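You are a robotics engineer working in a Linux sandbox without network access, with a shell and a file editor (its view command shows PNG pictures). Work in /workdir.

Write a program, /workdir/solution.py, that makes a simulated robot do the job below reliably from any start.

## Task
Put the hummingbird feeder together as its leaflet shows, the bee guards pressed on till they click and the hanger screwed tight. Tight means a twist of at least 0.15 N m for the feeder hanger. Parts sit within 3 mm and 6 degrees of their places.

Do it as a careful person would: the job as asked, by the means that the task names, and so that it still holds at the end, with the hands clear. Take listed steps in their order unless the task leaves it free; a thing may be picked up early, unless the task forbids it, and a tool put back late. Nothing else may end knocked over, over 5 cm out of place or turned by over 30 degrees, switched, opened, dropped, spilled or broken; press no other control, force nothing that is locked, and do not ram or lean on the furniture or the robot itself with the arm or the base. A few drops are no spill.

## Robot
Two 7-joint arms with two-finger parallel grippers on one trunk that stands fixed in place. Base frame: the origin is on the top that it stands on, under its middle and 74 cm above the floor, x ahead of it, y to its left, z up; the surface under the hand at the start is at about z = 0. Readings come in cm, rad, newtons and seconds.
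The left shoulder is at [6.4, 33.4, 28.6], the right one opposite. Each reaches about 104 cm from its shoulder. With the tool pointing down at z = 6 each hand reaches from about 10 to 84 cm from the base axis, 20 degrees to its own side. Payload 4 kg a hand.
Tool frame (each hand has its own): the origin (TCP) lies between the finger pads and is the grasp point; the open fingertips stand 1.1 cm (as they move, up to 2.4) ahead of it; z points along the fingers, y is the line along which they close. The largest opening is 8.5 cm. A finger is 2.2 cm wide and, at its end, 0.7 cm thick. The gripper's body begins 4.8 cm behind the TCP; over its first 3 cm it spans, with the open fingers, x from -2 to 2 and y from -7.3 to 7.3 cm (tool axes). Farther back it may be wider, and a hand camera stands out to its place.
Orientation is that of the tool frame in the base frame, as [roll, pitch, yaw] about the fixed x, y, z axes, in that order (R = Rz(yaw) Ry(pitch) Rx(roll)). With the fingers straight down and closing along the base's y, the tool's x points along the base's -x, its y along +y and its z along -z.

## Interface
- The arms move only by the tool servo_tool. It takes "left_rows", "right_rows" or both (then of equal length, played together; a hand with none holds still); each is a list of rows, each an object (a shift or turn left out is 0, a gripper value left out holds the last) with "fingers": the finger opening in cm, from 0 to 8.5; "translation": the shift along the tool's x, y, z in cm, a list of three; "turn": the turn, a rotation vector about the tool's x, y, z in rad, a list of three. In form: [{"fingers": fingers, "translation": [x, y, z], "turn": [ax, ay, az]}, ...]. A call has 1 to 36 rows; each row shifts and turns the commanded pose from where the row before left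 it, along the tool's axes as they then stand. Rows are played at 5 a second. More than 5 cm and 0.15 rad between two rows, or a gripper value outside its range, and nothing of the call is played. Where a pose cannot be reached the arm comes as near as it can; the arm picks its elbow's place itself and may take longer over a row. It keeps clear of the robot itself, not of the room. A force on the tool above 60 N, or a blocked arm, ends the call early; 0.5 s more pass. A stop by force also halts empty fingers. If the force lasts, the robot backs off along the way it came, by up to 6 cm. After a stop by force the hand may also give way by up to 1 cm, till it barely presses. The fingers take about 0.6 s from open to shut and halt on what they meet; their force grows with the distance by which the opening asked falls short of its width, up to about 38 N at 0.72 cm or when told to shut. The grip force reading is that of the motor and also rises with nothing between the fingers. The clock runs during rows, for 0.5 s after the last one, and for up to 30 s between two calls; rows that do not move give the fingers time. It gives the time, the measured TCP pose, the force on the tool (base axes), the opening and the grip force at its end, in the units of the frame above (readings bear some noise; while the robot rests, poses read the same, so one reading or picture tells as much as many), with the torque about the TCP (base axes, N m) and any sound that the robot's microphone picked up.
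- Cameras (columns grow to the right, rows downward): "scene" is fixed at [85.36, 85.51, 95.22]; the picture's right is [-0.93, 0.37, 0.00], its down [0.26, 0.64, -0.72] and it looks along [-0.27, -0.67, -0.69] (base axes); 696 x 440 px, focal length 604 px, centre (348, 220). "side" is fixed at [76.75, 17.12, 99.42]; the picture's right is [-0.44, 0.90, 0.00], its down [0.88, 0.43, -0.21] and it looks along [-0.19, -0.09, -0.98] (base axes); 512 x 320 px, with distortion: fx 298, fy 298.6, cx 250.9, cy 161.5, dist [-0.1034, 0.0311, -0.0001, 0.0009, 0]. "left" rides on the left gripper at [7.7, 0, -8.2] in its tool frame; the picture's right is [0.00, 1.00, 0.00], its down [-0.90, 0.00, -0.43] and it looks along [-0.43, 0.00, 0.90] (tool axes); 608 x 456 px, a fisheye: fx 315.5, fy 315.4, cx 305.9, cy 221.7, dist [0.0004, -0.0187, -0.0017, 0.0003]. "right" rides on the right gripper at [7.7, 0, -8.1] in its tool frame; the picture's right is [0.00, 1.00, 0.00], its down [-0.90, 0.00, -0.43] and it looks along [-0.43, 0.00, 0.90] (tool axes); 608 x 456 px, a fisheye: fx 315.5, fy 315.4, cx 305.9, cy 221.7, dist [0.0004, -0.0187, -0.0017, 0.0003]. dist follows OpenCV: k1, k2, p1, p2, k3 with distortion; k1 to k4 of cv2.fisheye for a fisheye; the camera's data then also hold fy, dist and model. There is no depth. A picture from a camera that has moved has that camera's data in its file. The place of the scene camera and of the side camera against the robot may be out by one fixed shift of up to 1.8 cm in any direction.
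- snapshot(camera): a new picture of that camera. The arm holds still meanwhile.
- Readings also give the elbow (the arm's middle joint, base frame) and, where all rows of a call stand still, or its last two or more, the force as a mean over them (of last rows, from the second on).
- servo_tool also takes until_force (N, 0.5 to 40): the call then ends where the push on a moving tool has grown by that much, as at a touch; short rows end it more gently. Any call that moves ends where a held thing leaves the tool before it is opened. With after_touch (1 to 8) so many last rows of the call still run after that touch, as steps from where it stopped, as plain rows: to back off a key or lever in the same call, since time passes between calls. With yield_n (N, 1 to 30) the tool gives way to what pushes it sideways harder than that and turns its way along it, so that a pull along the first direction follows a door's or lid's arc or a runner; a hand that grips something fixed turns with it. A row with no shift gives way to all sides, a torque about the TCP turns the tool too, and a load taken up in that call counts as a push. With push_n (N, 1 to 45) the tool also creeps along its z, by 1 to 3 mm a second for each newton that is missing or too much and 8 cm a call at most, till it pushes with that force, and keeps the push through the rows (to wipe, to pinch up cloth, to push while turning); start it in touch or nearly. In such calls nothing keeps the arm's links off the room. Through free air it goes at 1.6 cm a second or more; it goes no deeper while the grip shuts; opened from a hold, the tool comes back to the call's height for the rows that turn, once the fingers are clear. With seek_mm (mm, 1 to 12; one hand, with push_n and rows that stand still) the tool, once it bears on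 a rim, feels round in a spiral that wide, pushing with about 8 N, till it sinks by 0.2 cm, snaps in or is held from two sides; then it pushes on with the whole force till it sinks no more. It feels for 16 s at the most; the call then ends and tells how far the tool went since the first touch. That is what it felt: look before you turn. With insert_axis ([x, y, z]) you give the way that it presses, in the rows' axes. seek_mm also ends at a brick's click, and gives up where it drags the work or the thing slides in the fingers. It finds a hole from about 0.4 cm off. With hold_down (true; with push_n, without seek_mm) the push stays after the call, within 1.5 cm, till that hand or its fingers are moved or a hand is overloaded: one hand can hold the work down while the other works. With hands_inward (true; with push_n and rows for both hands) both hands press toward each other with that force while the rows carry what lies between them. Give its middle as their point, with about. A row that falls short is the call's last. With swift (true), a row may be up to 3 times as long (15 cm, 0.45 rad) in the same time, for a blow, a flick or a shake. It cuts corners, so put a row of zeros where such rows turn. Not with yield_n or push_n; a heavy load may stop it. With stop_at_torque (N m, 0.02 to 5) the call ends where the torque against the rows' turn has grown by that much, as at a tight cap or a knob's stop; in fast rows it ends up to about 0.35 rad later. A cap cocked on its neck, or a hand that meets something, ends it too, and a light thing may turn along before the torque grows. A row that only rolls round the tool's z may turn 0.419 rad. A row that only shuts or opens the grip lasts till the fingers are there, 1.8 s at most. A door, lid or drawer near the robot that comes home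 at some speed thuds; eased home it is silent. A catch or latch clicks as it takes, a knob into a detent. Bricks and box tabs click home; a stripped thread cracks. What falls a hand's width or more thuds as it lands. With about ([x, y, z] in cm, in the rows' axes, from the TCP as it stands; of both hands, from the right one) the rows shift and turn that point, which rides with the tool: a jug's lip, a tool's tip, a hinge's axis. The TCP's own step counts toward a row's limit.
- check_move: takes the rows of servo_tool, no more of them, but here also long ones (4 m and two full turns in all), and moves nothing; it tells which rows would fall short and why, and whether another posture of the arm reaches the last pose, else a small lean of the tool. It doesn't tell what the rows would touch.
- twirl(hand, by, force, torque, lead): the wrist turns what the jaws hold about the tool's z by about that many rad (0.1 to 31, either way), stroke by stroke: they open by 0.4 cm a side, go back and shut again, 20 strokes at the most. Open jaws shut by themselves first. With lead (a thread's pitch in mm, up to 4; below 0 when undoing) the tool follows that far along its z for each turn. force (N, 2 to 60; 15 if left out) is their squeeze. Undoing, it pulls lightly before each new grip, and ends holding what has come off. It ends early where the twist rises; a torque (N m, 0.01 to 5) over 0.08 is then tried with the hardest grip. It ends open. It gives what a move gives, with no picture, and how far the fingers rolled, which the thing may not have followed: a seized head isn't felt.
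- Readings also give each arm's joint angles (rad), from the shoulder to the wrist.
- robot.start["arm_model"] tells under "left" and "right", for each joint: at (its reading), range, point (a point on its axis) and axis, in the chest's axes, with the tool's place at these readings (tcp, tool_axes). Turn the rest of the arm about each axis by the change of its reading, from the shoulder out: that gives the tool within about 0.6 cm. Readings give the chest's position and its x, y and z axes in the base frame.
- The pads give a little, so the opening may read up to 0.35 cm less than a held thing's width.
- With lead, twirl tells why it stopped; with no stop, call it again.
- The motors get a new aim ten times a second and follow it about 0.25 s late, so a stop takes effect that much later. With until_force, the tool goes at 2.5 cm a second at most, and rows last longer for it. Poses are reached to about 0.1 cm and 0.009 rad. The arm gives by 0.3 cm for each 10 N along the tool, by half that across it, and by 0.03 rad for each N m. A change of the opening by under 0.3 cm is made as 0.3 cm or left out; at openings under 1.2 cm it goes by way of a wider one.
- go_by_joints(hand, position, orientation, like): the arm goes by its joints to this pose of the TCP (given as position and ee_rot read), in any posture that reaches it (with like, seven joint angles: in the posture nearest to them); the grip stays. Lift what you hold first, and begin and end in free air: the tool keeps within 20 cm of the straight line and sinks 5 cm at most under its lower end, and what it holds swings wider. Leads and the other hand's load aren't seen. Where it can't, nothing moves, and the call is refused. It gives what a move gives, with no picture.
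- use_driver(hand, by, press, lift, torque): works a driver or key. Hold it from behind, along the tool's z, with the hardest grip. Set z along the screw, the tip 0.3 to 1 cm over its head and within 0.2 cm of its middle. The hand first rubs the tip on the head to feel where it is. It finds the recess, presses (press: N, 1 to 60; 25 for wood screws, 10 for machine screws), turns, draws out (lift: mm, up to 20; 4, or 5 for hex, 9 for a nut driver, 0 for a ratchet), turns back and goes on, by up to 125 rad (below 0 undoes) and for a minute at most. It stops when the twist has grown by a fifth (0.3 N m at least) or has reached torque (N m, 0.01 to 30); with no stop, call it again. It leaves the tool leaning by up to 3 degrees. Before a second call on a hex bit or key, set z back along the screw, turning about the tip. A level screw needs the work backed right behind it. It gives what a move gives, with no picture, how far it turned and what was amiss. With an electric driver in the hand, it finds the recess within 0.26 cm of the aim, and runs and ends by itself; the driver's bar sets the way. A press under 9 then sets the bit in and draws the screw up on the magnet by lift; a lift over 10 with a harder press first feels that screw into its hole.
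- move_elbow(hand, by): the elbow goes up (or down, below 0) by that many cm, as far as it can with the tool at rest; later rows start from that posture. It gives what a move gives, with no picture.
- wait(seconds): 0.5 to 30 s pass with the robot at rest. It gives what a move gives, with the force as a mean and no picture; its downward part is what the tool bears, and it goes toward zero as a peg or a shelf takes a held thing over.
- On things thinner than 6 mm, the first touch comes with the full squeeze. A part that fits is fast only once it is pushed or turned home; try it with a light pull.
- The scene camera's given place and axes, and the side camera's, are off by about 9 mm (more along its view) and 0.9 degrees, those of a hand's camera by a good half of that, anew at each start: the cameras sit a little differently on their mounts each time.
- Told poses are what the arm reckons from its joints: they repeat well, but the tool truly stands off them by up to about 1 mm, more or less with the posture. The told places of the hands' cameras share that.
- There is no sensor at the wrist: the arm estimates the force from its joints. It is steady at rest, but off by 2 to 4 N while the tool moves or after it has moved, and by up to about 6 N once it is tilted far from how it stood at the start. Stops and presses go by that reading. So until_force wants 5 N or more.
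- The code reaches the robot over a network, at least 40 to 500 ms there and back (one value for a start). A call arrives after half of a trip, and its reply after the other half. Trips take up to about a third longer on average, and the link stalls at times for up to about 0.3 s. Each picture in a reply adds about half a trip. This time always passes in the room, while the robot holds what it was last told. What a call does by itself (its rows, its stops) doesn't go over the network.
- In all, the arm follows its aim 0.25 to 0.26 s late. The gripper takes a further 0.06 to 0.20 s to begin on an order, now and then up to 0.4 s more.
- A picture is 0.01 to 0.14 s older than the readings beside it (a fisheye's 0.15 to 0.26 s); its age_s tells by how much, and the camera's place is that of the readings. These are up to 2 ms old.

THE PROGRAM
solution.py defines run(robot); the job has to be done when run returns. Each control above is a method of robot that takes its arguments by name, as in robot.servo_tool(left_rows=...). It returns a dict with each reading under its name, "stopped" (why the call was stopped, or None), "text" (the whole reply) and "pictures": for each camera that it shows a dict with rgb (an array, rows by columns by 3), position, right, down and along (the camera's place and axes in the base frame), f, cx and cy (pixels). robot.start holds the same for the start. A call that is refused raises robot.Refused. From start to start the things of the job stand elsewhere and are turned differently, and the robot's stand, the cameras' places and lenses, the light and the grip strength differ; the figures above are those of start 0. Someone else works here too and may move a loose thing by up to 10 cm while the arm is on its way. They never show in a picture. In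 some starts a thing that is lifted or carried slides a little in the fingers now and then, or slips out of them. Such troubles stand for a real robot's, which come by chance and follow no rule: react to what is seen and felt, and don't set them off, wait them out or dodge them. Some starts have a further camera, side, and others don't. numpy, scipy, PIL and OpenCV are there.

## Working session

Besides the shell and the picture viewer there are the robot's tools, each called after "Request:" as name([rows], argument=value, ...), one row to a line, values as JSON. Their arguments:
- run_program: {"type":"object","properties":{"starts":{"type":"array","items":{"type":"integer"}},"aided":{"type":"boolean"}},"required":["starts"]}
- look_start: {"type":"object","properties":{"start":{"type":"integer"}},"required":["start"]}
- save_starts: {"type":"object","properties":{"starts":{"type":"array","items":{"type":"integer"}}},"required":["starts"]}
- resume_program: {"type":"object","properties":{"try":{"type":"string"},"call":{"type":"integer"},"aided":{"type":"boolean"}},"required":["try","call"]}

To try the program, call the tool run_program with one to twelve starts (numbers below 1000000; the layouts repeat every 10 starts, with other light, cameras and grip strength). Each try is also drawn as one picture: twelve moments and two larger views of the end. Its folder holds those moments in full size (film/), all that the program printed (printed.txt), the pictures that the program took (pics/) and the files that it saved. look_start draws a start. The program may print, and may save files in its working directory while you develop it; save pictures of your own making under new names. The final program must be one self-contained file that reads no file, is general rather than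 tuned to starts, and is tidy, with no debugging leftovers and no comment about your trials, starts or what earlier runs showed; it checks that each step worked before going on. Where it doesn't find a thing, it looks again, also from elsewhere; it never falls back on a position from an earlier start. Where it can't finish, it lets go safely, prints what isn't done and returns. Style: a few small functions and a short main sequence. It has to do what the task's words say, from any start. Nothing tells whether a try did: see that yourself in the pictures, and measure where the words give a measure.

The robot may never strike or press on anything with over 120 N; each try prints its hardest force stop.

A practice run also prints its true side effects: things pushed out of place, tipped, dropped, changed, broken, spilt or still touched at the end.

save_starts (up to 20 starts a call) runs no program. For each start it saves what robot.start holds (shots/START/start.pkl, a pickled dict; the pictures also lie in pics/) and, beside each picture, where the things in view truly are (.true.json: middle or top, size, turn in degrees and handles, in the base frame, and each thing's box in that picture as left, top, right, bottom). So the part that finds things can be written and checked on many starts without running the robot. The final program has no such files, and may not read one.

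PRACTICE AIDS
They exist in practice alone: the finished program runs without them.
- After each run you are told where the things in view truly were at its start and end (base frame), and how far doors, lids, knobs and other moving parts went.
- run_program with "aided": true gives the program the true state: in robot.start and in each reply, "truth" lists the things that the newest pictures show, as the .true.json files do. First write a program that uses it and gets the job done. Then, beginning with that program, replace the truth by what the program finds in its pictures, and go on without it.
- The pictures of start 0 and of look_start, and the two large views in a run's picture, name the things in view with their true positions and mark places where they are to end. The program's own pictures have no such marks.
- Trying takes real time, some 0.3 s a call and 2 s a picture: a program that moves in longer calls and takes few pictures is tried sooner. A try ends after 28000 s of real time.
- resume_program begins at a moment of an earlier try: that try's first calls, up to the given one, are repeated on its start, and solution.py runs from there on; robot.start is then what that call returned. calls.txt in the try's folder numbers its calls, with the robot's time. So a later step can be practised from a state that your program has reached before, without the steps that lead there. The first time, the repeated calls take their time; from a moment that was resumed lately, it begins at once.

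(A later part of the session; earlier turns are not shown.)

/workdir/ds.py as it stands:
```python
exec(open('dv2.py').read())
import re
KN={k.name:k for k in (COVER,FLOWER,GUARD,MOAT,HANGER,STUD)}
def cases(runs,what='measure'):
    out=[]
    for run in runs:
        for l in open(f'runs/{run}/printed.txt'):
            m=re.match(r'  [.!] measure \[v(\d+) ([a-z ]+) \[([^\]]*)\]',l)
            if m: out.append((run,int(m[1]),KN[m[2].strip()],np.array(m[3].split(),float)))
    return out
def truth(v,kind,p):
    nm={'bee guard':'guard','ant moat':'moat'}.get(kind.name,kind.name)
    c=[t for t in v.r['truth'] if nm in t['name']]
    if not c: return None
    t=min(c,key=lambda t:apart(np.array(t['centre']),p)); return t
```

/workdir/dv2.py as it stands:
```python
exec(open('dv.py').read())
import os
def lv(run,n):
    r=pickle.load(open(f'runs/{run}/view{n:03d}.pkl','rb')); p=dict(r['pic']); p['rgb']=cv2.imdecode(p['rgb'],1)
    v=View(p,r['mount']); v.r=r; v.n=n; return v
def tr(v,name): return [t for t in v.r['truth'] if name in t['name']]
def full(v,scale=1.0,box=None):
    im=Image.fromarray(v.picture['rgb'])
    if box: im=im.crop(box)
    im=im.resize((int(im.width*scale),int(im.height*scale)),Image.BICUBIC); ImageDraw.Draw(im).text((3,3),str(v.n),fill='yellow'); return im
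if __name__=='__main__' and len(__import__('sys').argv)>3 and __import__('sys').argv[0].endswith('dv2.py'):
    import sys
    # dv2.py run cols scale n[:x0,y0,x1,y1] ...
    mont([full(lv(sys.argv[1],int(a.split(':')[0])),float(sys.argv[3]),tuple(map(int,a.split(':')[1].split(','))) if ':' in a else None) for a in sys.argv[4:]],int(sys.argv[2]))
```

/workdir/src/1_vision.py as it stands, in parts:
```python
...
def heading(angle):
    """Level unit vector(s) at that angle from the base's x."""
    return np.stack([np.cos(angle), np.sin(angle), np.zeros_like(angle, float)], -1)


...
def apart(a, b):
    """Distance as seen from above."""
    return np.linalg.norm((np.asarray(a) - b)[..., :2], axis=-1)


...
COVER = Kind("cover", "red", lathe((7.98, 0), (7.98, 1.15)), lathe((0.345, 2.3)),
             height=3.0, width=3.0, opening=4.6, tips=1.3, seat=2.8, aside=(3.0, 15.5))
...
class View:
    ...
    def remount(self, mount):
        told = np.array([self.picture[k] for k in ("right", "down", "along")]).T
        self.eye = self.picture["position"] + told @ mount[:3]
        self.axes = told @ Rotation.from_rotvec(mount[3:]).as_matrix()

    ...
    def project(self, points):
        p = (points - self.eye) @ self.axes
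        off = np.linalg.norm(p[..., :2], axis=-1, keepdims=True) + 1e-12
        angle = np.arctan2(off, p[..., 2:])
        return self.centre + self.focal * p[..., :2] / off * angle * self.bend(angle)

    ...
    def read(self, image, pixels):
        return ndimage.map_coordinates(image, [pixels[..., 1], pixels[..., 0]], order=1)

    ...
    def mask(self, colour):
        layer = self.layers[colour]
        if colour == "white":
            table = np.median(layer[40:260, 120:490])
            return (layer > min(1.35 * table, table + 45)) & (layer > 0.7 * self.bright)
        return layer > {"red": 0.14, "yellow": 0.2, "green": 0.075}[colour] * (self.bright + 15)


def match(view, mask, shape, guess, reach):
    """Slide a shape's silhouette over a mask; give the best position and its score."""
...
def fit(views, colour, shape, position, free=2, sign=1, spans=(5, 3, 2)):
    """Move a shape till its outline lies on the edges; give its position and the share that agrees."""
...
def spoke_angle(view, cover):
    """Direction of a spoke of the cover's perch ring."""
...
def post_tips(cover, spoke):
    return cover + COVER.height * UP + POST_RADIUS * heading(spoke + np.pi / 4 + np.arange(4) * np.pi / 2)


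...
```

View /workdir/v/a.png

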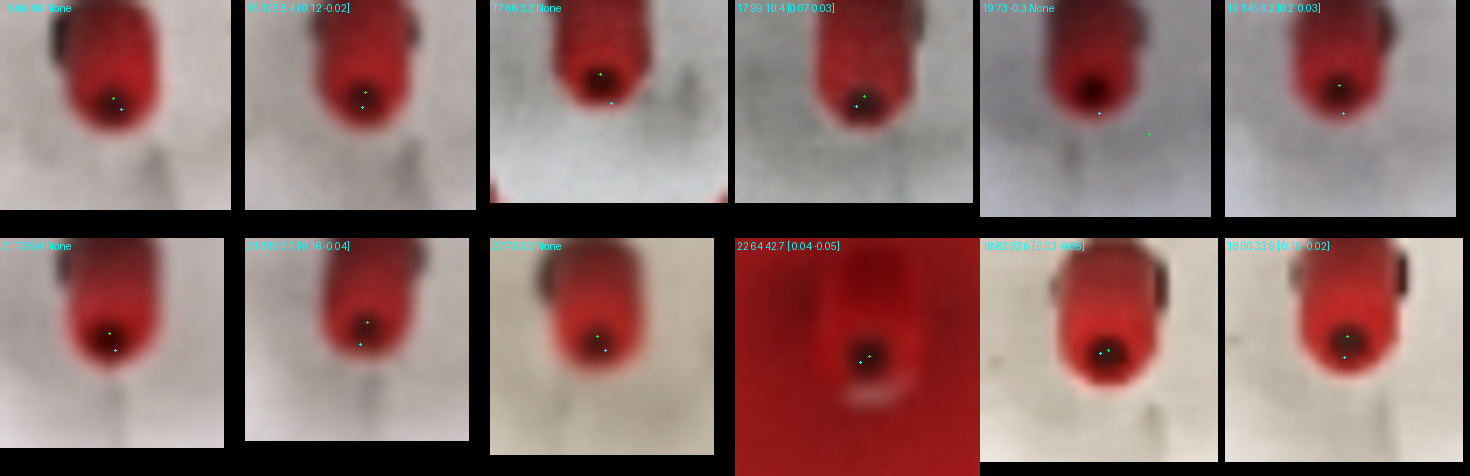

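```bash
cd /workdir && cat > t30.py <<'E'
exec(open('ds.py').read())
def dot(v,img,tip,reach):
    grid=np.arange(-reach,reach+.001,.015); pts=tip+np.stack(np.meshgrid(grid,grid,[0.0]),-1); ar=heading(np.arange(12)*np.pi/6)
    d=ndimage.gaussian_filter(np.sort(v.read(img,v.project(pts+.21*ar)))[...,:6].mean(-1)-v.read(img,v.project(pts+.04*ar)).mean(-1),2)
    i,j=np.unravel_index(d.argmax(),d.shape); return pts[i,j,0],d.max()
for run in sorted(glob.glob('runs/01[68]_*')):
    run=run[5:]; L=[re.match(r'  \. post_dot v(\d+) \[([^\]]*)\] (.*)',l) for l in open(f'runs/{run}/printed.txt')]; L=[m for m in L if m]
    out={'flower':[],'bee guard':[]}
    for m in L:
        v=lv(run,int(m[1])); tip=np.array(m[2].split(),float)
        a,da=dot(v,v.layers['red'],tip,.35); b,db=dot(v,v.rgb[0],tip,.35)
        out[v.r['load'][0]].append((da,db,apart(a,b),apart(b,tip)))
    print(run,' | '.join('%s n%d red %.0f R %.0f diff %.2f off %.2f'%(k[:6],len(l),*np.min(l,0)[:2],*np.max(l,0)[2:]) for k,l in out.items()))
E
python3 t30.py
```

```text
016_start10 flower n4 red 53 R 49 diff 0.02 off 0.08 | bee gu n4 red 23 R 62 diff 0.05 off 0.09
016_start11 flower n4 red 76 R 69 diff 0.00 off 0.10 | bee gu n4 red 28 R 49 diff 0.04 off 0.10
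016_start12 flower n4 red 55 R 70 diff 0.01 off 0.10 | bee gu n4 red 16 R 52 diff 0.05 off 0.17
016_start13 flower n4 red 59 R 71 diff 0.01 off 0.09 | bee gu n4 red 20 R 61 diff 0.05 off 0.12
016_start14 flower n4 red 63 R 71 diff 0.02 off 0.09 | bee gu n4 red 20 R 46 diff 0.05 off 0.09
016_start16 flower n4 red 68 R 81 diff 0.02 off 0.07 | bee gu n4 red 21 R 66 diff 0.05 off 0.15
018_start10 flower n4 red 60 R 65 diff 0.02 off 0.06 | bee gu n4 red 22 R 63 diff 0.05 off 0.11
018_start15 flower n4 red 39 R 44 diff 0.02 off 0.10 | bee gu n8 red 2 R 53 diff 0.06 off 0.08
018_start17 flower n4 red 61 R 68 diff 0.00 off 0.10 | bee gu n5 red 3 R 52 diff 0.07 off 0.19
018_start18 flower n4 red 83 R 86 diff 0.02 off 0.07 | bee gu n4 red 26 R 76 diff 0.05 off 0.10
018_start19 flower n4 red 38 R 43 diff 0.01 off 0.13 | bee gu n12 red -1 R 43 diff 0.53 off 0.18
018_start21 flower n4 red 47 R 49 diff 0.02 off 0.10 | bee gu n6 red 1 R 37 diff 0.06 off 0.11
018_start22 flower n4 red 43 R 53 diff 0.01 off 0.08 | bee gu n12 red -1 R 39 diff 0.56 off 0.10
018_start23 flower n4 red 66 R 79 diff 0.00 off 0.09 | bee gu n4 red 18 R 71 diff 0.05 off 0.15
```

```bash
cd /workdir && cat > t31.py <<'E'
exec(open('t30.py').read().split('for run in')[0])
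for run in sorted(glob.glob('runs/01[68]_*')):
    run=run[5:]; R=[]
    for n in list(range(4,9))+list(range(21,26)):
        v=lv(run,n); v.remount(np.zeros(6)); t=tr(v,'cover')[0]; c=np.array([*t['centre'][:2],t['foot_top_z'][0]])
        rough,_=match(v,v.mask('red'),COVER.shape,c,30); seen,share=fit([v],'red',COVER.shape,rough,free=3,spans=(12,8,4,2))
        for tip in post_tips(seen,spoke_angle(v,seen)):
            a,da=dot(v,v.layers['red'],tip,.4); b,db=dot(v,v.rgb[0],tip,.4); R.append((da,db,apart(a,b)))
    R=np.array(R); print(run,'red',np.sort(R[:,0])[:4].round(0),'R',np.sort(R[:,1])[:4].round(0),'diff',np.sort(R[:,2])[-5:].round(2))
E
python3 t31.py
```

```text
016_start10 red [-0.  1. 13. 13.] R [ 0.  2.  9. 11.] diff [0.03 0.03 0.03 0.51 0.83]
016_start11 red [ 9. 19. 20. 22.] R [19. 21. 24. 26.] diff [0.02 0.03 0.03 0.03 0.04]
016_start12 red [ 1. 15. 18. 18.] R [ 8. 16. 18. 19.] diff [0.03 0.03 0.03 0.06 0.06]
016_start13 red [ 0. 17. 18. 18.] R [ 5. 15. 17. 18.] diff [0.03 0.03 0.03 0.03 0.61]
016_start14 red [ 1.  2. 15. 17.] R [ 6. 10. 14. 14.] diff [0.02 0.03 0.03 0.13 0.17]
016_start16 red [ 1. 18. 18. 19.] R [ 1. 13. 16. 18.] diff [0.03 0.03 0.06 0.08 0.72]
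018_start10 red [-0. -0. 12. 15.] R [ 1.  2. 10. 12.] diff [0.03 0.03 0.04 0.94 1.08]
018_start15 red [ 1. 10. 11. 12.] R [ 1. 11. 12. 12.] diff [0.03 0.03 0.03 0.03 0.6 ]
018_start17 red [15. 15. 15. 16.] R [10. 14. 14. 15.] diff [0.03 0.03 0.03 0.09 0.09]
018_start18 red [17. 18. 24. 26.] R [15. 20. 21. 28.] diff [0.03 0.03 0.03 0.04 0.04]
018_start19 red [14. 14. 16. 18.] R [ 3. 11. 12. 14.] diff [0.03 0.03 0.03 0.05 0.38]
018_start21 red [13. 14. 15. 15.] R [ 5.  6.  7. 11.] diff [0.02 0.02 0.03 0.03 0.51]
018_start22 red [ 7. 10. 11. 12.] R [2. 3. 4. 6.] diff [0.03 0.05 0.05 0.45 0.47]
018_start23 red [17. 19. 26. 26.] R [14. 16. 17. 23.] diff [0.02 0.02 0.02 0.03 0.05]
```

```bash
cd /workdir; cat build.sh ed.py rep.sh; cat src/1_vision.py
```

```text
#!/bin/bash
cd /workdir
if [ "$1" = final ]; then cat src/[0-8]*.py > solution.py; else cat src/[0-9]*.py > solution.py; fi
python3 -c "import ast;ast.parse(open('solution.py').read())" && wc -l solution.py
def sub(f,a,b):
    f={'v':'src/1_vision.py','h':'src/2_hand.py','s':'src/3_steps.py','d':'src/9_dev.py'}[f]
    s=open(f).read(); assert s.count(a)==1,(f,a,s.count(a)); open(f,'w').write(s.replace(a,b))
#!/bin/bash
# summary of a run's logs
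for d in runs/$1_start*; do echo "--- $d $(grep -E '^==' $d/printed.txt | tail -1 | cut -c1-30) $(grep -E '^(The feeder|Not done)' $d/printed.txt | cut -c1-60)"; grep -E "^  !|^[a-z_]+:|after let_go.*\[\(|^  \. lower.*False|Traceback" $d/printed.txt | cut -c1-${2:-130}; done
"""Put the hummingbird feeder together: cover, flowers, bee guards, ant moat, hanger.

Lengths are in cm, angles in rad, forces in N.  Each hand measures with its own
camera, which it first calibrates on the cover's post tips.  A part's position
is the middle of its underside.
"""
from dataclasses import dataclass

import cv2
import numpy as np
from scipy import ndimage
from scipy.optimize import least_squares
from scipy.spatial.transform import Rotation

UP = np.array([0.0, 0.0, 1.0])


class Trouble(Exception):
    """A step did not work out."""


def heading(angle):
    """Level unit vector(s) at that angle from the base's x."""
    return np.stack([np.cos(angle), np.sin(angle), np.zeros_like(angle, float)], -1)


def unit(vectors):
    return vectors / (np.linalg.norm(vectors, axis=-1, keepdims=True) + 1e-12)


def wrap(angle, period):
    return (angle + period / 2) % period - period / 2


def apart(a, b):
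    """Distance as seen from above."""
    return np.linalg.norm((np.asarray(a) - b)[..., :2], axis=-1)


def lathe(*rings):
    """Points on level circles, each given as (radius, height)."""
    circle = heading(np.linspace(0, 2 * np.pi, 48, endpoint=False))
    return np.concatenate([r * circle + z * UP for r, z in rings])


# ------------------------------------------------------------------ the parts

@dataclass(frozen=True, eq=False)
class Kind:
    name: str
    colour: str
    shape: np.ndarray           # its convex body
    hole: np.ndarray = None     # the rim of its hole, where that shows from above
    height: float = 0.0
    width: float = 0.0          # between the fingers
    opening: float = 0.0        # of the fingers before and after holding it
    tips: float = 0.0           # height of the fingertips over its underside
    period: float = 0.2         # between the directions from which it can be taken
    seat: float = 0.0           # height of its underside on the feeder
    aside: tuple = (4.0, 0.0)   # where its place shows beside it, ahead and to the left

    @property
    def radius(self):
        return self.shape[:, 0].max()


STUD = Kind("basin", "yellow", lathe((0.25, 4.8), (0.25, 6.7)), height=6.8)
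COVER = Kind("cover", "red", lathe((7.98, 0), (7.98, 1.15)), lathe((0.345, 2.3)),
             height=3.0, width=3.0, opening=4.6, tips=1.3, seat=2.8, aside=(3.0, 15.5))
FLOWER = Kind("flower", "white", lathe((1.75, 0.5), (1.75, 1.05)), lathe((0.37, 0.72)),
              height=1.05, width=3.4, opening=4.7, tips=0.22, period=np.pi / 5, seat=3.97)
GUARD = Kind("bee guard", "yellow", lathe((0.7, 0), (0.7, 1.3), (0.3, 1.48)),
             height=1.5, width=1.4, opening=2.6, tips=0.4, seat=4.9, aside=(2.0, 0.0))
MOAT = Kind("ant moat", "green", lathe((2.39, 0), (2.39, 1.7)),
            height=1.7, width=4.8, opening=6.0, tips=0.5, seat=5.15, aside=(5.0, 0.0))
HANGER = Kind("hanger", "yellow", lathe((1.33, 0), (1.33, 2.85), (0.25, 3.6)),
              height=10.6, width=0.4, opening=3.6, tips=8.0, period=np.pi, seat=5.9)
LOOSE = (FLOWER, GUARD, MOAT, HANGER)

BASIN_RIM = lathe((7.4, 3.2))
STUD_END = lathe((0.28, 5.6), (0.28, 6.55), (0.17, 6.8))
HANGER_ROOM = lathe(*[(1.35, z) for z in np.linspace(0, 10.6, 12)])
FEEDER_ROOM = lathe((7.4, -2.0), (7.4, -1.0), (7.4, 0), (10.3, 0.3), (10.3, 1.0), (8, 1.2), (6, 3.6))
POST_RADIUS = 5.2
RING_HEIGHT, RING_RADIUS = 9.25, 1.15
TINTS = {"red": (2, -1, -1), "yellow": (0, 1, -1), "green": (-1, 2, -1), "white": (0, 1, 1)}


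# --------------------------------------------------------------------- seeing

class View:
    """A hand camera's picture, with the correction of its mount applied."""

    def __init__(self, picture, mount):
        self.picture = picture
        self.focal = np.array([picture["f"], picture["fy"]])
        self.centre = np.array([picture["cx"], picture["cy"]])
        self.rgb = r, g, b = ndimage.gaussian_filter(np.moveaxis(picture["rgb"], -1, 0).astype(float), (0, 0.7, 0.7))
        self.bright = np.maximum(np.maximum(r, g), b)
        self.layers = {"red": r - np.maximum(g, b), "yellow": np.minimum(g, 3 * r - 2 * g) - b,
                       "green": g - np.maximum(r, b), "white": np.minimum(np.minimum(r, g), b)}
        self.remount(mount)

    def remount(self, mount):
        told = np.array([self.picture[k] for k in ("right", "down", "along")]).T
        self.eye = self.picture["position"] + told @ mount[:3]
        self.axes = told @ Rotation.from_rotvec(mount[3:]).as_matrix()

    def bend(self, angle):
        return np.polyval([*self.picture["dist"][::-1], 1.0], angle ** 2)

    def project(self, points):
        p = (points - self.eye) @ self.axes
        off = np.linalg.norm(p[..., :2], axis=-1, keepdims=True) + 1e-12
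        angle = np.arctan2(off, p[..., 2:])
        return self.centre + self.focal * p[..., :2] / off * angle * self.bend(angle)

    def lift(self, pixels, z):
        """Where the pixels' rays meet the level z."""
        q = (np.asarray(pixels, float) - self.centre) / self.focal
        angle = off = np.linalg.norm(q, axis=-1, keepdims=True) + 1e-12
        for _ in range(5):
            angle = off / self.bend(angle)
        ray = np.concatenate([q / off * np.sin(angle), np.cos(angle)], -1) @ self.axes.T
        return self.eye + ray * (z - self.eye[2]) / np.minimum(ray[..., 2:], -0.05)

    def read(self, image, pixels):
        return ndimage.map_coordinates(image, [pixels[..., 1], pixels[..., 0]], order=1)

    def sample(self, colour, points):
        return self.read(self.layers[colour], self.project(points))

    def mask(self, colour):
        layer = self.layers[colour]
        if colour == "white":
            table = np.median(layer[40:260, 120:490])
            return (layer > min(1.35 * table, table + 45)) & (layer > 0.7 * self.bright)
        return layer > {"red": 0.14, "yellow": 0.2, "green": 0.075}[colour] * (self.bright + 15)


def match(view, mask, shape, guess, reach):
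    """Slide a shape's silhouette over a mask; give the best position and its score."""
    middle = shape.mean(0)
    outline = view.project(shape + guess)
    low = np.floor(outline.min(0)).astype(int) - 6
    size = np.ceil(outline.max(0)).astype(int) + 7 - low
    inside = np.zeros(size[::-1], np.uint8)
    hull = cv2.convexHull(np.round((outline - low) * 16).astype(np.int32))
    cv2.fillConvexPoly(inside, hull, 1, shift=4)
    band = cv2.dilate(inside, np.ones((9, 9))) - cv2.dilate(inside, np.ones((3, 3)))
    stencil = (inside / inside.sum() - band / band.sum()).astype(np.float32)
    shift = np.float32([[1, 0, reach - low[0]], [0, 1, reach - low[1]]])
    patch = cv2.warpAffine(mask.astype(np.float32), shift, tuple(size + 2 * reach))
    _, score, _, best = cv2.minMaxLoc(cv2.matchTemplate(patch, stencil, cv2.TM_CCORR))
    pixel = view.project(guess + middle) + np.array(best) - reach
    return view.lift(pixel, guess[2] + middle[2]) - middle, score


def spot(view, kind, z):
    """Scores and rough positions of all that looks like this kind of part standing at height z."""
    mask, step = view.mask(kind.colour), max(kind.radius / 4, 0.15)
    grid = np.stack(np.meshgrid(np.arange(22, 76, step), np.arange(-48, 48, step), [z]), -1)[:, :, 0]
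    plan = view.read(mask.astype(np.float32), view.project(grid + kind.shape.mean(0)))
    size = kind.radius / step
    blobs = ndimage.gaussian_filter(plan, 0.6 * size) - ndimage.gaussian_filter(plan, 1.5 * size)
    found = []
    for position in grid[(blobs == ndimage.maximum_filter(blobs, 9)) & (blobs > 0.2)]:
        for reach in (8 + int(12 * step), 4):
            position, score = match(view, mask, kind.shape, position, reach)
        if score > (0.64 if kind in LOOSE else 0.45):
            found.append((score, position))
    return found


def trace(view, colour, points, span, sign):
    """Look for the colour's edge across the outline of a convex set of points."""
    hull = cv2.convexHull(view.project(points).astype(np.float32), returnPoints=False).ravel()
    corners = points[np.append(hull, hull[0])]
    run = np.append(0, np.cumsum(np.linalg.norm(np.diff(view.project(corners), axis=0), axis=1)))
    stops = np.linspace(0, run[-1], 72, endpoint=False)
    rim = np.stack([np.interp(stops, run, c) for c in corners.T], -1)
    pixels = view.project(rim)
    normal = unit(np.roll(pixels, -1, 0) - np.roll(pixels, 1, 0))[:, ::-1] * [1, -1]
    steps = np.arange(-span - 0.5, span + 0.51, 0.1)
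    rgb = np.stack([view.read(plane, pixels[:, None] + normal[:, None] * steps[:, None]) for plane in view.rgb], -1)
    change, tint = unit(rgb[:, :8].mean(1) - rgb[:, -8:].mean(1)), sign * unit(np.array(TINTS[colour]))
    profile = np.einsum("nsc,nc->ns", rgb, change + tint)
    drop = ndimage.gaussian_filter1d(profile[:, :-10] - profile[:, 10:], 3, axis=1)
    edge = pixels + normal * steps[5:-5][drop.argmax(1), None]
    clear = (change @ tint > 0) & (drop.max(1) > 4.5) & (drop.argmax(1) % (drop.shape[1] - 1) > 0)
    return rim[clear], normal[clear], edge[clear]


def fit(views, colour, shape, position, free=2, sign=1, spans=(5, 3, 2)):
    """Move a shape till its outline lies on the edges; give its position and the share that agrees."""
    position, share = np.array(position, float), 0.0
    for span in spans:
        marks = [(view, *trace(view, colour, shape + position, span, sign)) for view in views]

        def misses(step):
            step = np.pad(step, (0, 3 - free))
            return np.concatenate([((view.project(rim + step) - edge) * normal).sum(1)
                                   for view, rim, normal, edge in marks] + [step])

        best = least_squares(misses, np.zeros(free), loss="cauchy", f_scale=0.7)
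        position[:free] += best.x
        share = np.sum(np.abs(best.fun[:-3]) < span / 2) / (72 * len(views))
    return position, share


def phase(view, colour, centre, radii, lobes):
    """Direction of one of the lobes that the colour makes round a centre, and their strength."""
    angles = np.linspace(0, 2 * np.pi, 720, endpoint=False)
    ring = view.sample(colour, centre + np.multiply.outer(radii, heading(angles))).mean(0)
    wave = np.mean(ring * np.exp(1j * lobes * angles))
    return np.angle(wave) / lobes, abs(wave)


def spoke_angle(view, cover):
    """Direction of a spoke of the cover's perch ring."""
    angles = np.linspace(0, 2 * np.pi, 1440, endpoint=False)
    points = cover + 0.75 * UP + np.multiply.outer([8.6, 8.9, 9.2], heading(angles))
    ring = view.read(view.mask("red").astype(float), view.project(points)).min(0)
    ridge = ndimage.gaussian_filter1d(ring, 6, mode="wrap") - ndimage.gaussian_filter1d(ring, 20, mode="wrap")
    return angles[np.maximum(ridge, 0).reshape(4, -1).sum(0).argmax()]


def post_tips(cover, spoke):
    return cover + COVER.height * UP + POST_RADIUS * heading(spoke + np.pi / 4 + np.arange(4) * np.pi / 2)


def post_dot(view, tip, reach):
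    """The dark dot on a post's tip near there, or None."""
    grid = np.arange(-reach, reach + 0.001, 0.015)
    points = tip + np.stack(np.meshgrid(grid, grid, [0.0]), -1)
    around = heading(np.arange(12) * np.pi / 6)
    depth = (np.sort(view.sample("red", points + 0.21 * around))[..., :6].mean(-1)
             - view.sample("red", points + 0.04 * around).mean(-1))
    depth = ndimage.gaussian_filter(depth, 2)
    i, j = np.unravel_index(depth.argmax(), depth.shape)
    inside = 0 < min(i, j) and max(i, j) < len(grid) - 1
    return points[i, j, 0] if inside and depth[i, j] > 5 else None


def ring_angle(view, hanger):
    """Direction of the plane of the hanger's ring."""
    angles, round_ring = np.linspace(0, np.pi, 90, endpoint=False), np.linspace(0, 2 * np.pi, 60)
    across = np.multiply.outer(np.cos(round_ring), heading(angles))
    upward = np.multiply.outer(np.sin(round_ring), UP)[:, None]
    shine = view.sample("yellow", hanger + RING_HEIGHT * UP + RING_RADIUS * (across + upward))
    return angles[np.sqrt(np.maximum(shine, 0)).mean(0).argmax()]


def measure(view, kind, guess, least=0.5):
    """Exact position of a part near the guess, and the direction of its petal or ring."""
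    if kind.hole is None:
        position, share = fit([view], kind.colour, kind.shape, guess)
    else:
        position, share = fit([view], kind.colour, kind.hole, guess, sign=-1, spans=(4, 3, 2))
    if share < least:
        raise Trouble(f"the {kind.name} is not where it was")
    if kind is FLOWER:
        return position, phase(view, "white", position + FLOWER.height * UP, [1.55, 1.7, 1.9], 5)[0]
    return position, ring_angle(view, position) if kind is HANGER else 0.0


def agree(views, kind, z):
    """Positions at which two or more of the views show such a part."""
    seen = [(score, position, view) for view in views for score, position in spot(view, kind, z)]
    found = []
    for _, position, _ in sorted(seen, key=lambda item: -item[0]):
        same = {view: other for _, other, view in seen if apart(other, position) < 0.7 + kind.radius / 10}
        if len(same) > 1 and all(apart(position, known) > 0.7 + kind.radius for known in found):
            found.append(np.mean(list(same.values()), axis=0))
    return found
```

```bash
cd /workdir; cat src/2_hand.py; cat src/9_dev.py
```

```text
# ------------------------------------------------------------------ the hands

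CLEAR = 12.0        # height that passes over all that stands on the table
READY_JOINTS = [0.0, 0.4, 0.0, 1.4, 0.0, 1.35, 0.0]


def attitude(yaw, lean):
    """Tool axes with the fingers down, the camera toward yaw and the body leaning that way."""
    return Rotation.from_euler("xyz", [np.pi, lean, yaw]).as_matrix()


def finger_length(opening):
    """How far the fingertips stand ahead of the TCP."""
    return np.interp(opening, [1.4, 3.0, 3.6, 4.8, 8.5], [2.45, 2.38, 2.33, 2.15, 1.1])


@dataclass
class Load:
    """What a hand holds, where it took it and how it sits in the fingers."""
    kind: Kind
    taken_at: np.ndarray
    offset: np.ndarray
    turn: float


class Hand:
    """One arm with its gripper and its camera."""

    def __init__(self, robot, side):
        self.robot, self.side, self.reply = robot, side, robot.start
        self.outward = 1.0 if side == "left" else -1.0
        self.shoulder = np.array([6.4, 33.4 * self.outward, 28.6])
        _, self.lean, self.yaw = self.reading("ee_rot")
        self.mount = np.zeros(6)
        self.load = None
        self.failures = 0
        self.clicked = False

    def reading(self, name):
        return np.array(self.reply[f"{self.side}_{name}"], float)

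    @property
    def position(self):
        return self.reading("position")

    @property
    def axes(self):
        return Rotation.from_euler("xyz", self.reading("ee_rot")).as_matrix()

    def servo(self, rows, **options):
        self.reply = self.robot.servo_tool(**{f"{self.side}_rows": rows}, **options)
        self.clicked |= "snap" in str(self.reply.get("heard"))

    def slide(self, position, yaw=None, lean=None, step=4.0, fingers=None, **options):
        """Move straight toward a pose, as far as it goes."""
        roll, pitch, now = self.reading("ee_rot")
        start = np.append(self.position, [roll % (2 * np.pi), pitch, self.yaw + wrap(now - self.yaw, 2 * np.pi)])
        self.yaw, self.lean = self.yaw if yaw is None else yaw, self.lean if lean is None else lean
        goal = np.append(position, [np.pi, self.lean, self.yaw])
        count = 1 + int(max(np.linalg.norm((goal - start)[:3]) / step, np.abs(goal - start)[3:].sum() / 0.14))
        poses = np.linspace(start, goal, count + 1)
        turns = Rotation.from_euler("xyz", poses[:, 3:])
        rows = [{"translation": shift.tolist(), "turn": turn.tolist()} for shift, turn in zip(
            turns[:-1].inv().apply(np.diff(poses[:, :3], axis=0)), (turns[:-1].inv() * turns[1:]).as_rotvec())]
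        if fingers is not None:
            rows[0]["fingers"] = fingers
        for first in range(0, count, 36):
            self.servo(rows[first:first + 36], **options)
            if self.reply["stopped"]:
                break

    def go(self, position, yaw=None, lean=None, within=0.5, **options):
        """Move straight to a pose and check that the hand is there."""
        for _ in range(3):
            self.slide(position, yaw, lean, **options)
            if self.reply["stopped"]:
                raise Trouble(f"the {self.side} hand was stopped: {self.reply['stopped']}")
            miss = np.linalg.norm(self.position - position)
            askew = Rotation.from_matrix(self.axes.T @ attitude(self.yaw, self.lean)).magnitude()
            if miss < within and askew < 0.02:
                return
        if miss > max(within, 0.25) or askew > 0.04:
            raise Trouble(f"the {self.side} hand does not reach there")

    def nudge(self, shift):
        """Shift the pose that the arm is told, whether or not the hand can follow."""
        self.servo([{"translation": (shift @ self.axes / 2).tolist()}] * 2)

    def roll(self, angle, step, **options):
        """Turn about the fingers, clockwise as seen from above."""
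        count = 1 + int(abs(angle) / step)
        self.servo([{"turn": [0.0, 0.0, angle / count]}] * count, **options)
        self.yaw += wrap(self.reading("ee_rot")[2] - self.yaw + angle / 2, 2 * np.pi) - angle / 2

    def rise(self, z):
        if self.position[2] < z:
            self.go(np.append(self.position[:2], z))

    def grip(self, opening):
        self.servo([{"fingers": opening}])

    def look(self):
        self.reply = self.robot.wait(seconds=0.5)
        return View(self.robot.snapshot(camera=self.side)["pictures"][self.side], self.mount)

    def ready(self):
        """Bring the arm to its waiting place, in the posture that it works from."""
        self.rise(36.0)
        self.reply = self.robot.go_by_joints(hand=self.side, position=[46.0, 30.0 * self.outward, 34.0],
                                             orientation=[np.pi, 0.0, 0.0], like=READY_JOINTS)
        self.yaw = self.lean = 0.0

    def park(self):
        self.rise(20.0)
        self.go([42.0, 36.0 * self.outward, 30.0], 0.0, 0.0)

    def let_go(self):
        """Set down what the fingers still hold where it was taken, and get clear."""
        load, self.load = self.load, None
        self.reply = self.robot.wait(seconds=0.5)
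        if load and abs(self.reading("width") - load.kind.width) < 0.3:
            if apart(self.position, load.taken_at[:3]) > 1:
                self.slide(np.append(self.position[:2], load.taken_at[2] + CLEAR))
                self.slide(load.taken_at[:3] + CLEAR * UP, *load.taken_at[3:])
            self.slide(load.taken_at[:3], step=0.5, until_force=6)
        self.grip(load.kind.opening if load else float(np.clip(self.reading("width"), HANGER.opening, 8.5)))
        self.slide(np.append(self.position[:2], 24.0))


# ============================ DEV INSTRUMENTATION ============================
import pickle as _pk, functools as _ft
np.set_printoptions(precision=2, suppress=True, linewidth=200)
_S = {'n': 0, 'truth': [], 'hand': None}
def _f(x):
    if isinstance(x, Kind): return x.name
    if isinstance(x, View): return 'v%d' % getattr(x, 'n', -1)
    if isinstance(x, Hand): return x.side[0].upper()
    if isinstance(x, Feeder): return 'F'
    if isinstance(x, (float, np.floating)): return '%.2f' % x
    if isinstance(x, np.ndarray): return str(x) if x.size < 13 else 'arr'
    if isinstance(x, (list, tuple)): return '[' + ' '.join(_f(i) for i in x[:8]) + ']'
    return str(x)
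_N = {'cover': 'cover', 'flower': 'flower', 'bee guard': 'guard', 'ant moat': 'moat', 'hanger': 'hanger', 'basin': 'basin'}
def _true(kind, p):
    c = [t for t in _S['truth'] if _N[kind.name] in t['name']]
    if not c: return ''
    t = min(c, key=lambda t: apart(np.array(t['centre']), p))
    return ' TRUE %s z%s yaw %s tilt %s' % (t['centre'][:2], t['foot_top_z'][0], t['yaw'], t['tilt'])
def _log(name, extra=None):
    fn = globals()[name]
    @_ft.wraps(fn)
    def w(*a, **k):
        try: r = fn(*a, **k)
        except Trouble as e:
            print('  !', name, _f(list(a)), e); raise
        print('  .', name, _f([x for x in a]), '->', _f(r), extra(a, r) if extra else '')
        return r
    globals()[name] = w
_look, _servo, _persist, _fit, _match = Hand.look, Hand.servo, persist, fit, match
def _lk(self):
    self.reply = self.robot.wait(seconds=0.5); _S['calls'] = _S.get('calls', 0) + 2
    r = self.robot.snapshot(camera=self.side)
    v = View(r['pictures'][self.side], self.mount); _S['n'] += 1; v.n = _S['n']; _S['truth'] = r.get('truth', [])
    pic = dict(v.picture); pic['rgb'] = cv2.imencode('.png', pic['rgb'])[1]
    _pk.dump(dict(pic=pic, side=self.side, mount=self.mount, tcp=self.position, R=self.axes, yaw=self.yaw, lean=self.lean, truth=_S['truth'], load=None if not self.load else (self.load.kind.name, self.load.offset), width=self.reading('width')), open('view%03d.pkl' % v.n, 'wb'))
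    return v
Hand.look = _lk
def _sv(self, rows, **o):
    _servo(self, rows, **o); r = self.reply; _S['t'] = r['time_s']
    if r['stopped'] or r.get('heard') or _S.get('verbose'):
        print('    >', r['time_s'], self.side[0], self.position, 'F', self.reading('wrist_force'), 'T', self.reading('ft_torque'), 'w', self.reading('width'), (r['stopped'] or '').replace('the force on the tool changed by as much as asked', 'TOUCH')[:110], r.get('heard') or '')
Hand.servo = _sv
def persist(hand, step, *a):
    print('==', max(hand.reply['time_s'], _S.get('t', 0)), step.__name__, _f(list(a)))
    _S['verbose'] = step.__name__ in ('press_guard', 'tighten')
    r = _persist(hand, step, *a)
    if step is check_all: print('\n' * 1500)
    return r
def fit(*a, **k):
    r = _fit(*a, **k); _S['share'] = r[1]; return r
def match(*a, **k):
    r = _match(*a, **k); _S['score'] = r[1]; _S['mpos'] = r[0]; return r
_ls = least_squares
def least_squares(f, x0, **k):
    r = _ls(f, x0, **k)
    if len(x0) == 10 and 'loss' in k: print('  BA', np.round(r.x, 3).tolist(), np.linalg.norm(r.fun[:-6].reshape(-1, 2), axis=1).round(1))
    return r
_log('measure', lambda a, r: 'share %.2f' % _S['share'] + _true(a[1], r[0]))
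_log('stud_top', lambda a, r: 'share %.2f' % _S['share'] + _true(STUD, r))
_log('agree'); _log('best_grip'); _log('find_basin', lambda a, r: _true(STUD, r))
_log('twist', lambda a, r: 'yaw %.2f %s' % (a[0].yaw, a[0].position))
_seated = seated
def seated(view, mask, kind, place):
    r = _seated(view, mask, kind, place)
    print('  . seated', _f(view), kind.name, r, 'score %.2f off %.2f' % (_S['score'], apart(_S['mpos'], place)), _true(kind, place) if _S['score'] > 0.1 else ''); return r
_log('check_hold', lambda a, r: 'off %s turn %.2f w %s' % (a[0].load.offset, a[0].load.turn, a[0].reading('width')))
_log('inspect', lambda a, r: '%s spoke %.1f share %.2f' % (a[1].position, np.degrees(a[1].spoke), _S['share']) + _true(COVER, a[1].position))
_log('lower', lambda a, r: str(a[0].position + a[0].axes @ a[0].load.offset))
_pd = post_dot
def post_dot(view, tip, reach):
    r = _pd(view, tip, reach)
    if reach < 0.39: print('  . post_dot', _f(view), tip, None if r is None else (r - tip)[:2])
    return r
_lg = Hand.let_go
def _letgo(self):
    _lg(self); _lk(self)
    print('  . after let_go v%d' % _S['n'], [(t['name'].split()[-1], t['centre'], t['tilt']) for t in _S['truth'] if t['tilt'] > 2 and 'leaf' not in t['name']])
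Hand.let_go = _letgo
```

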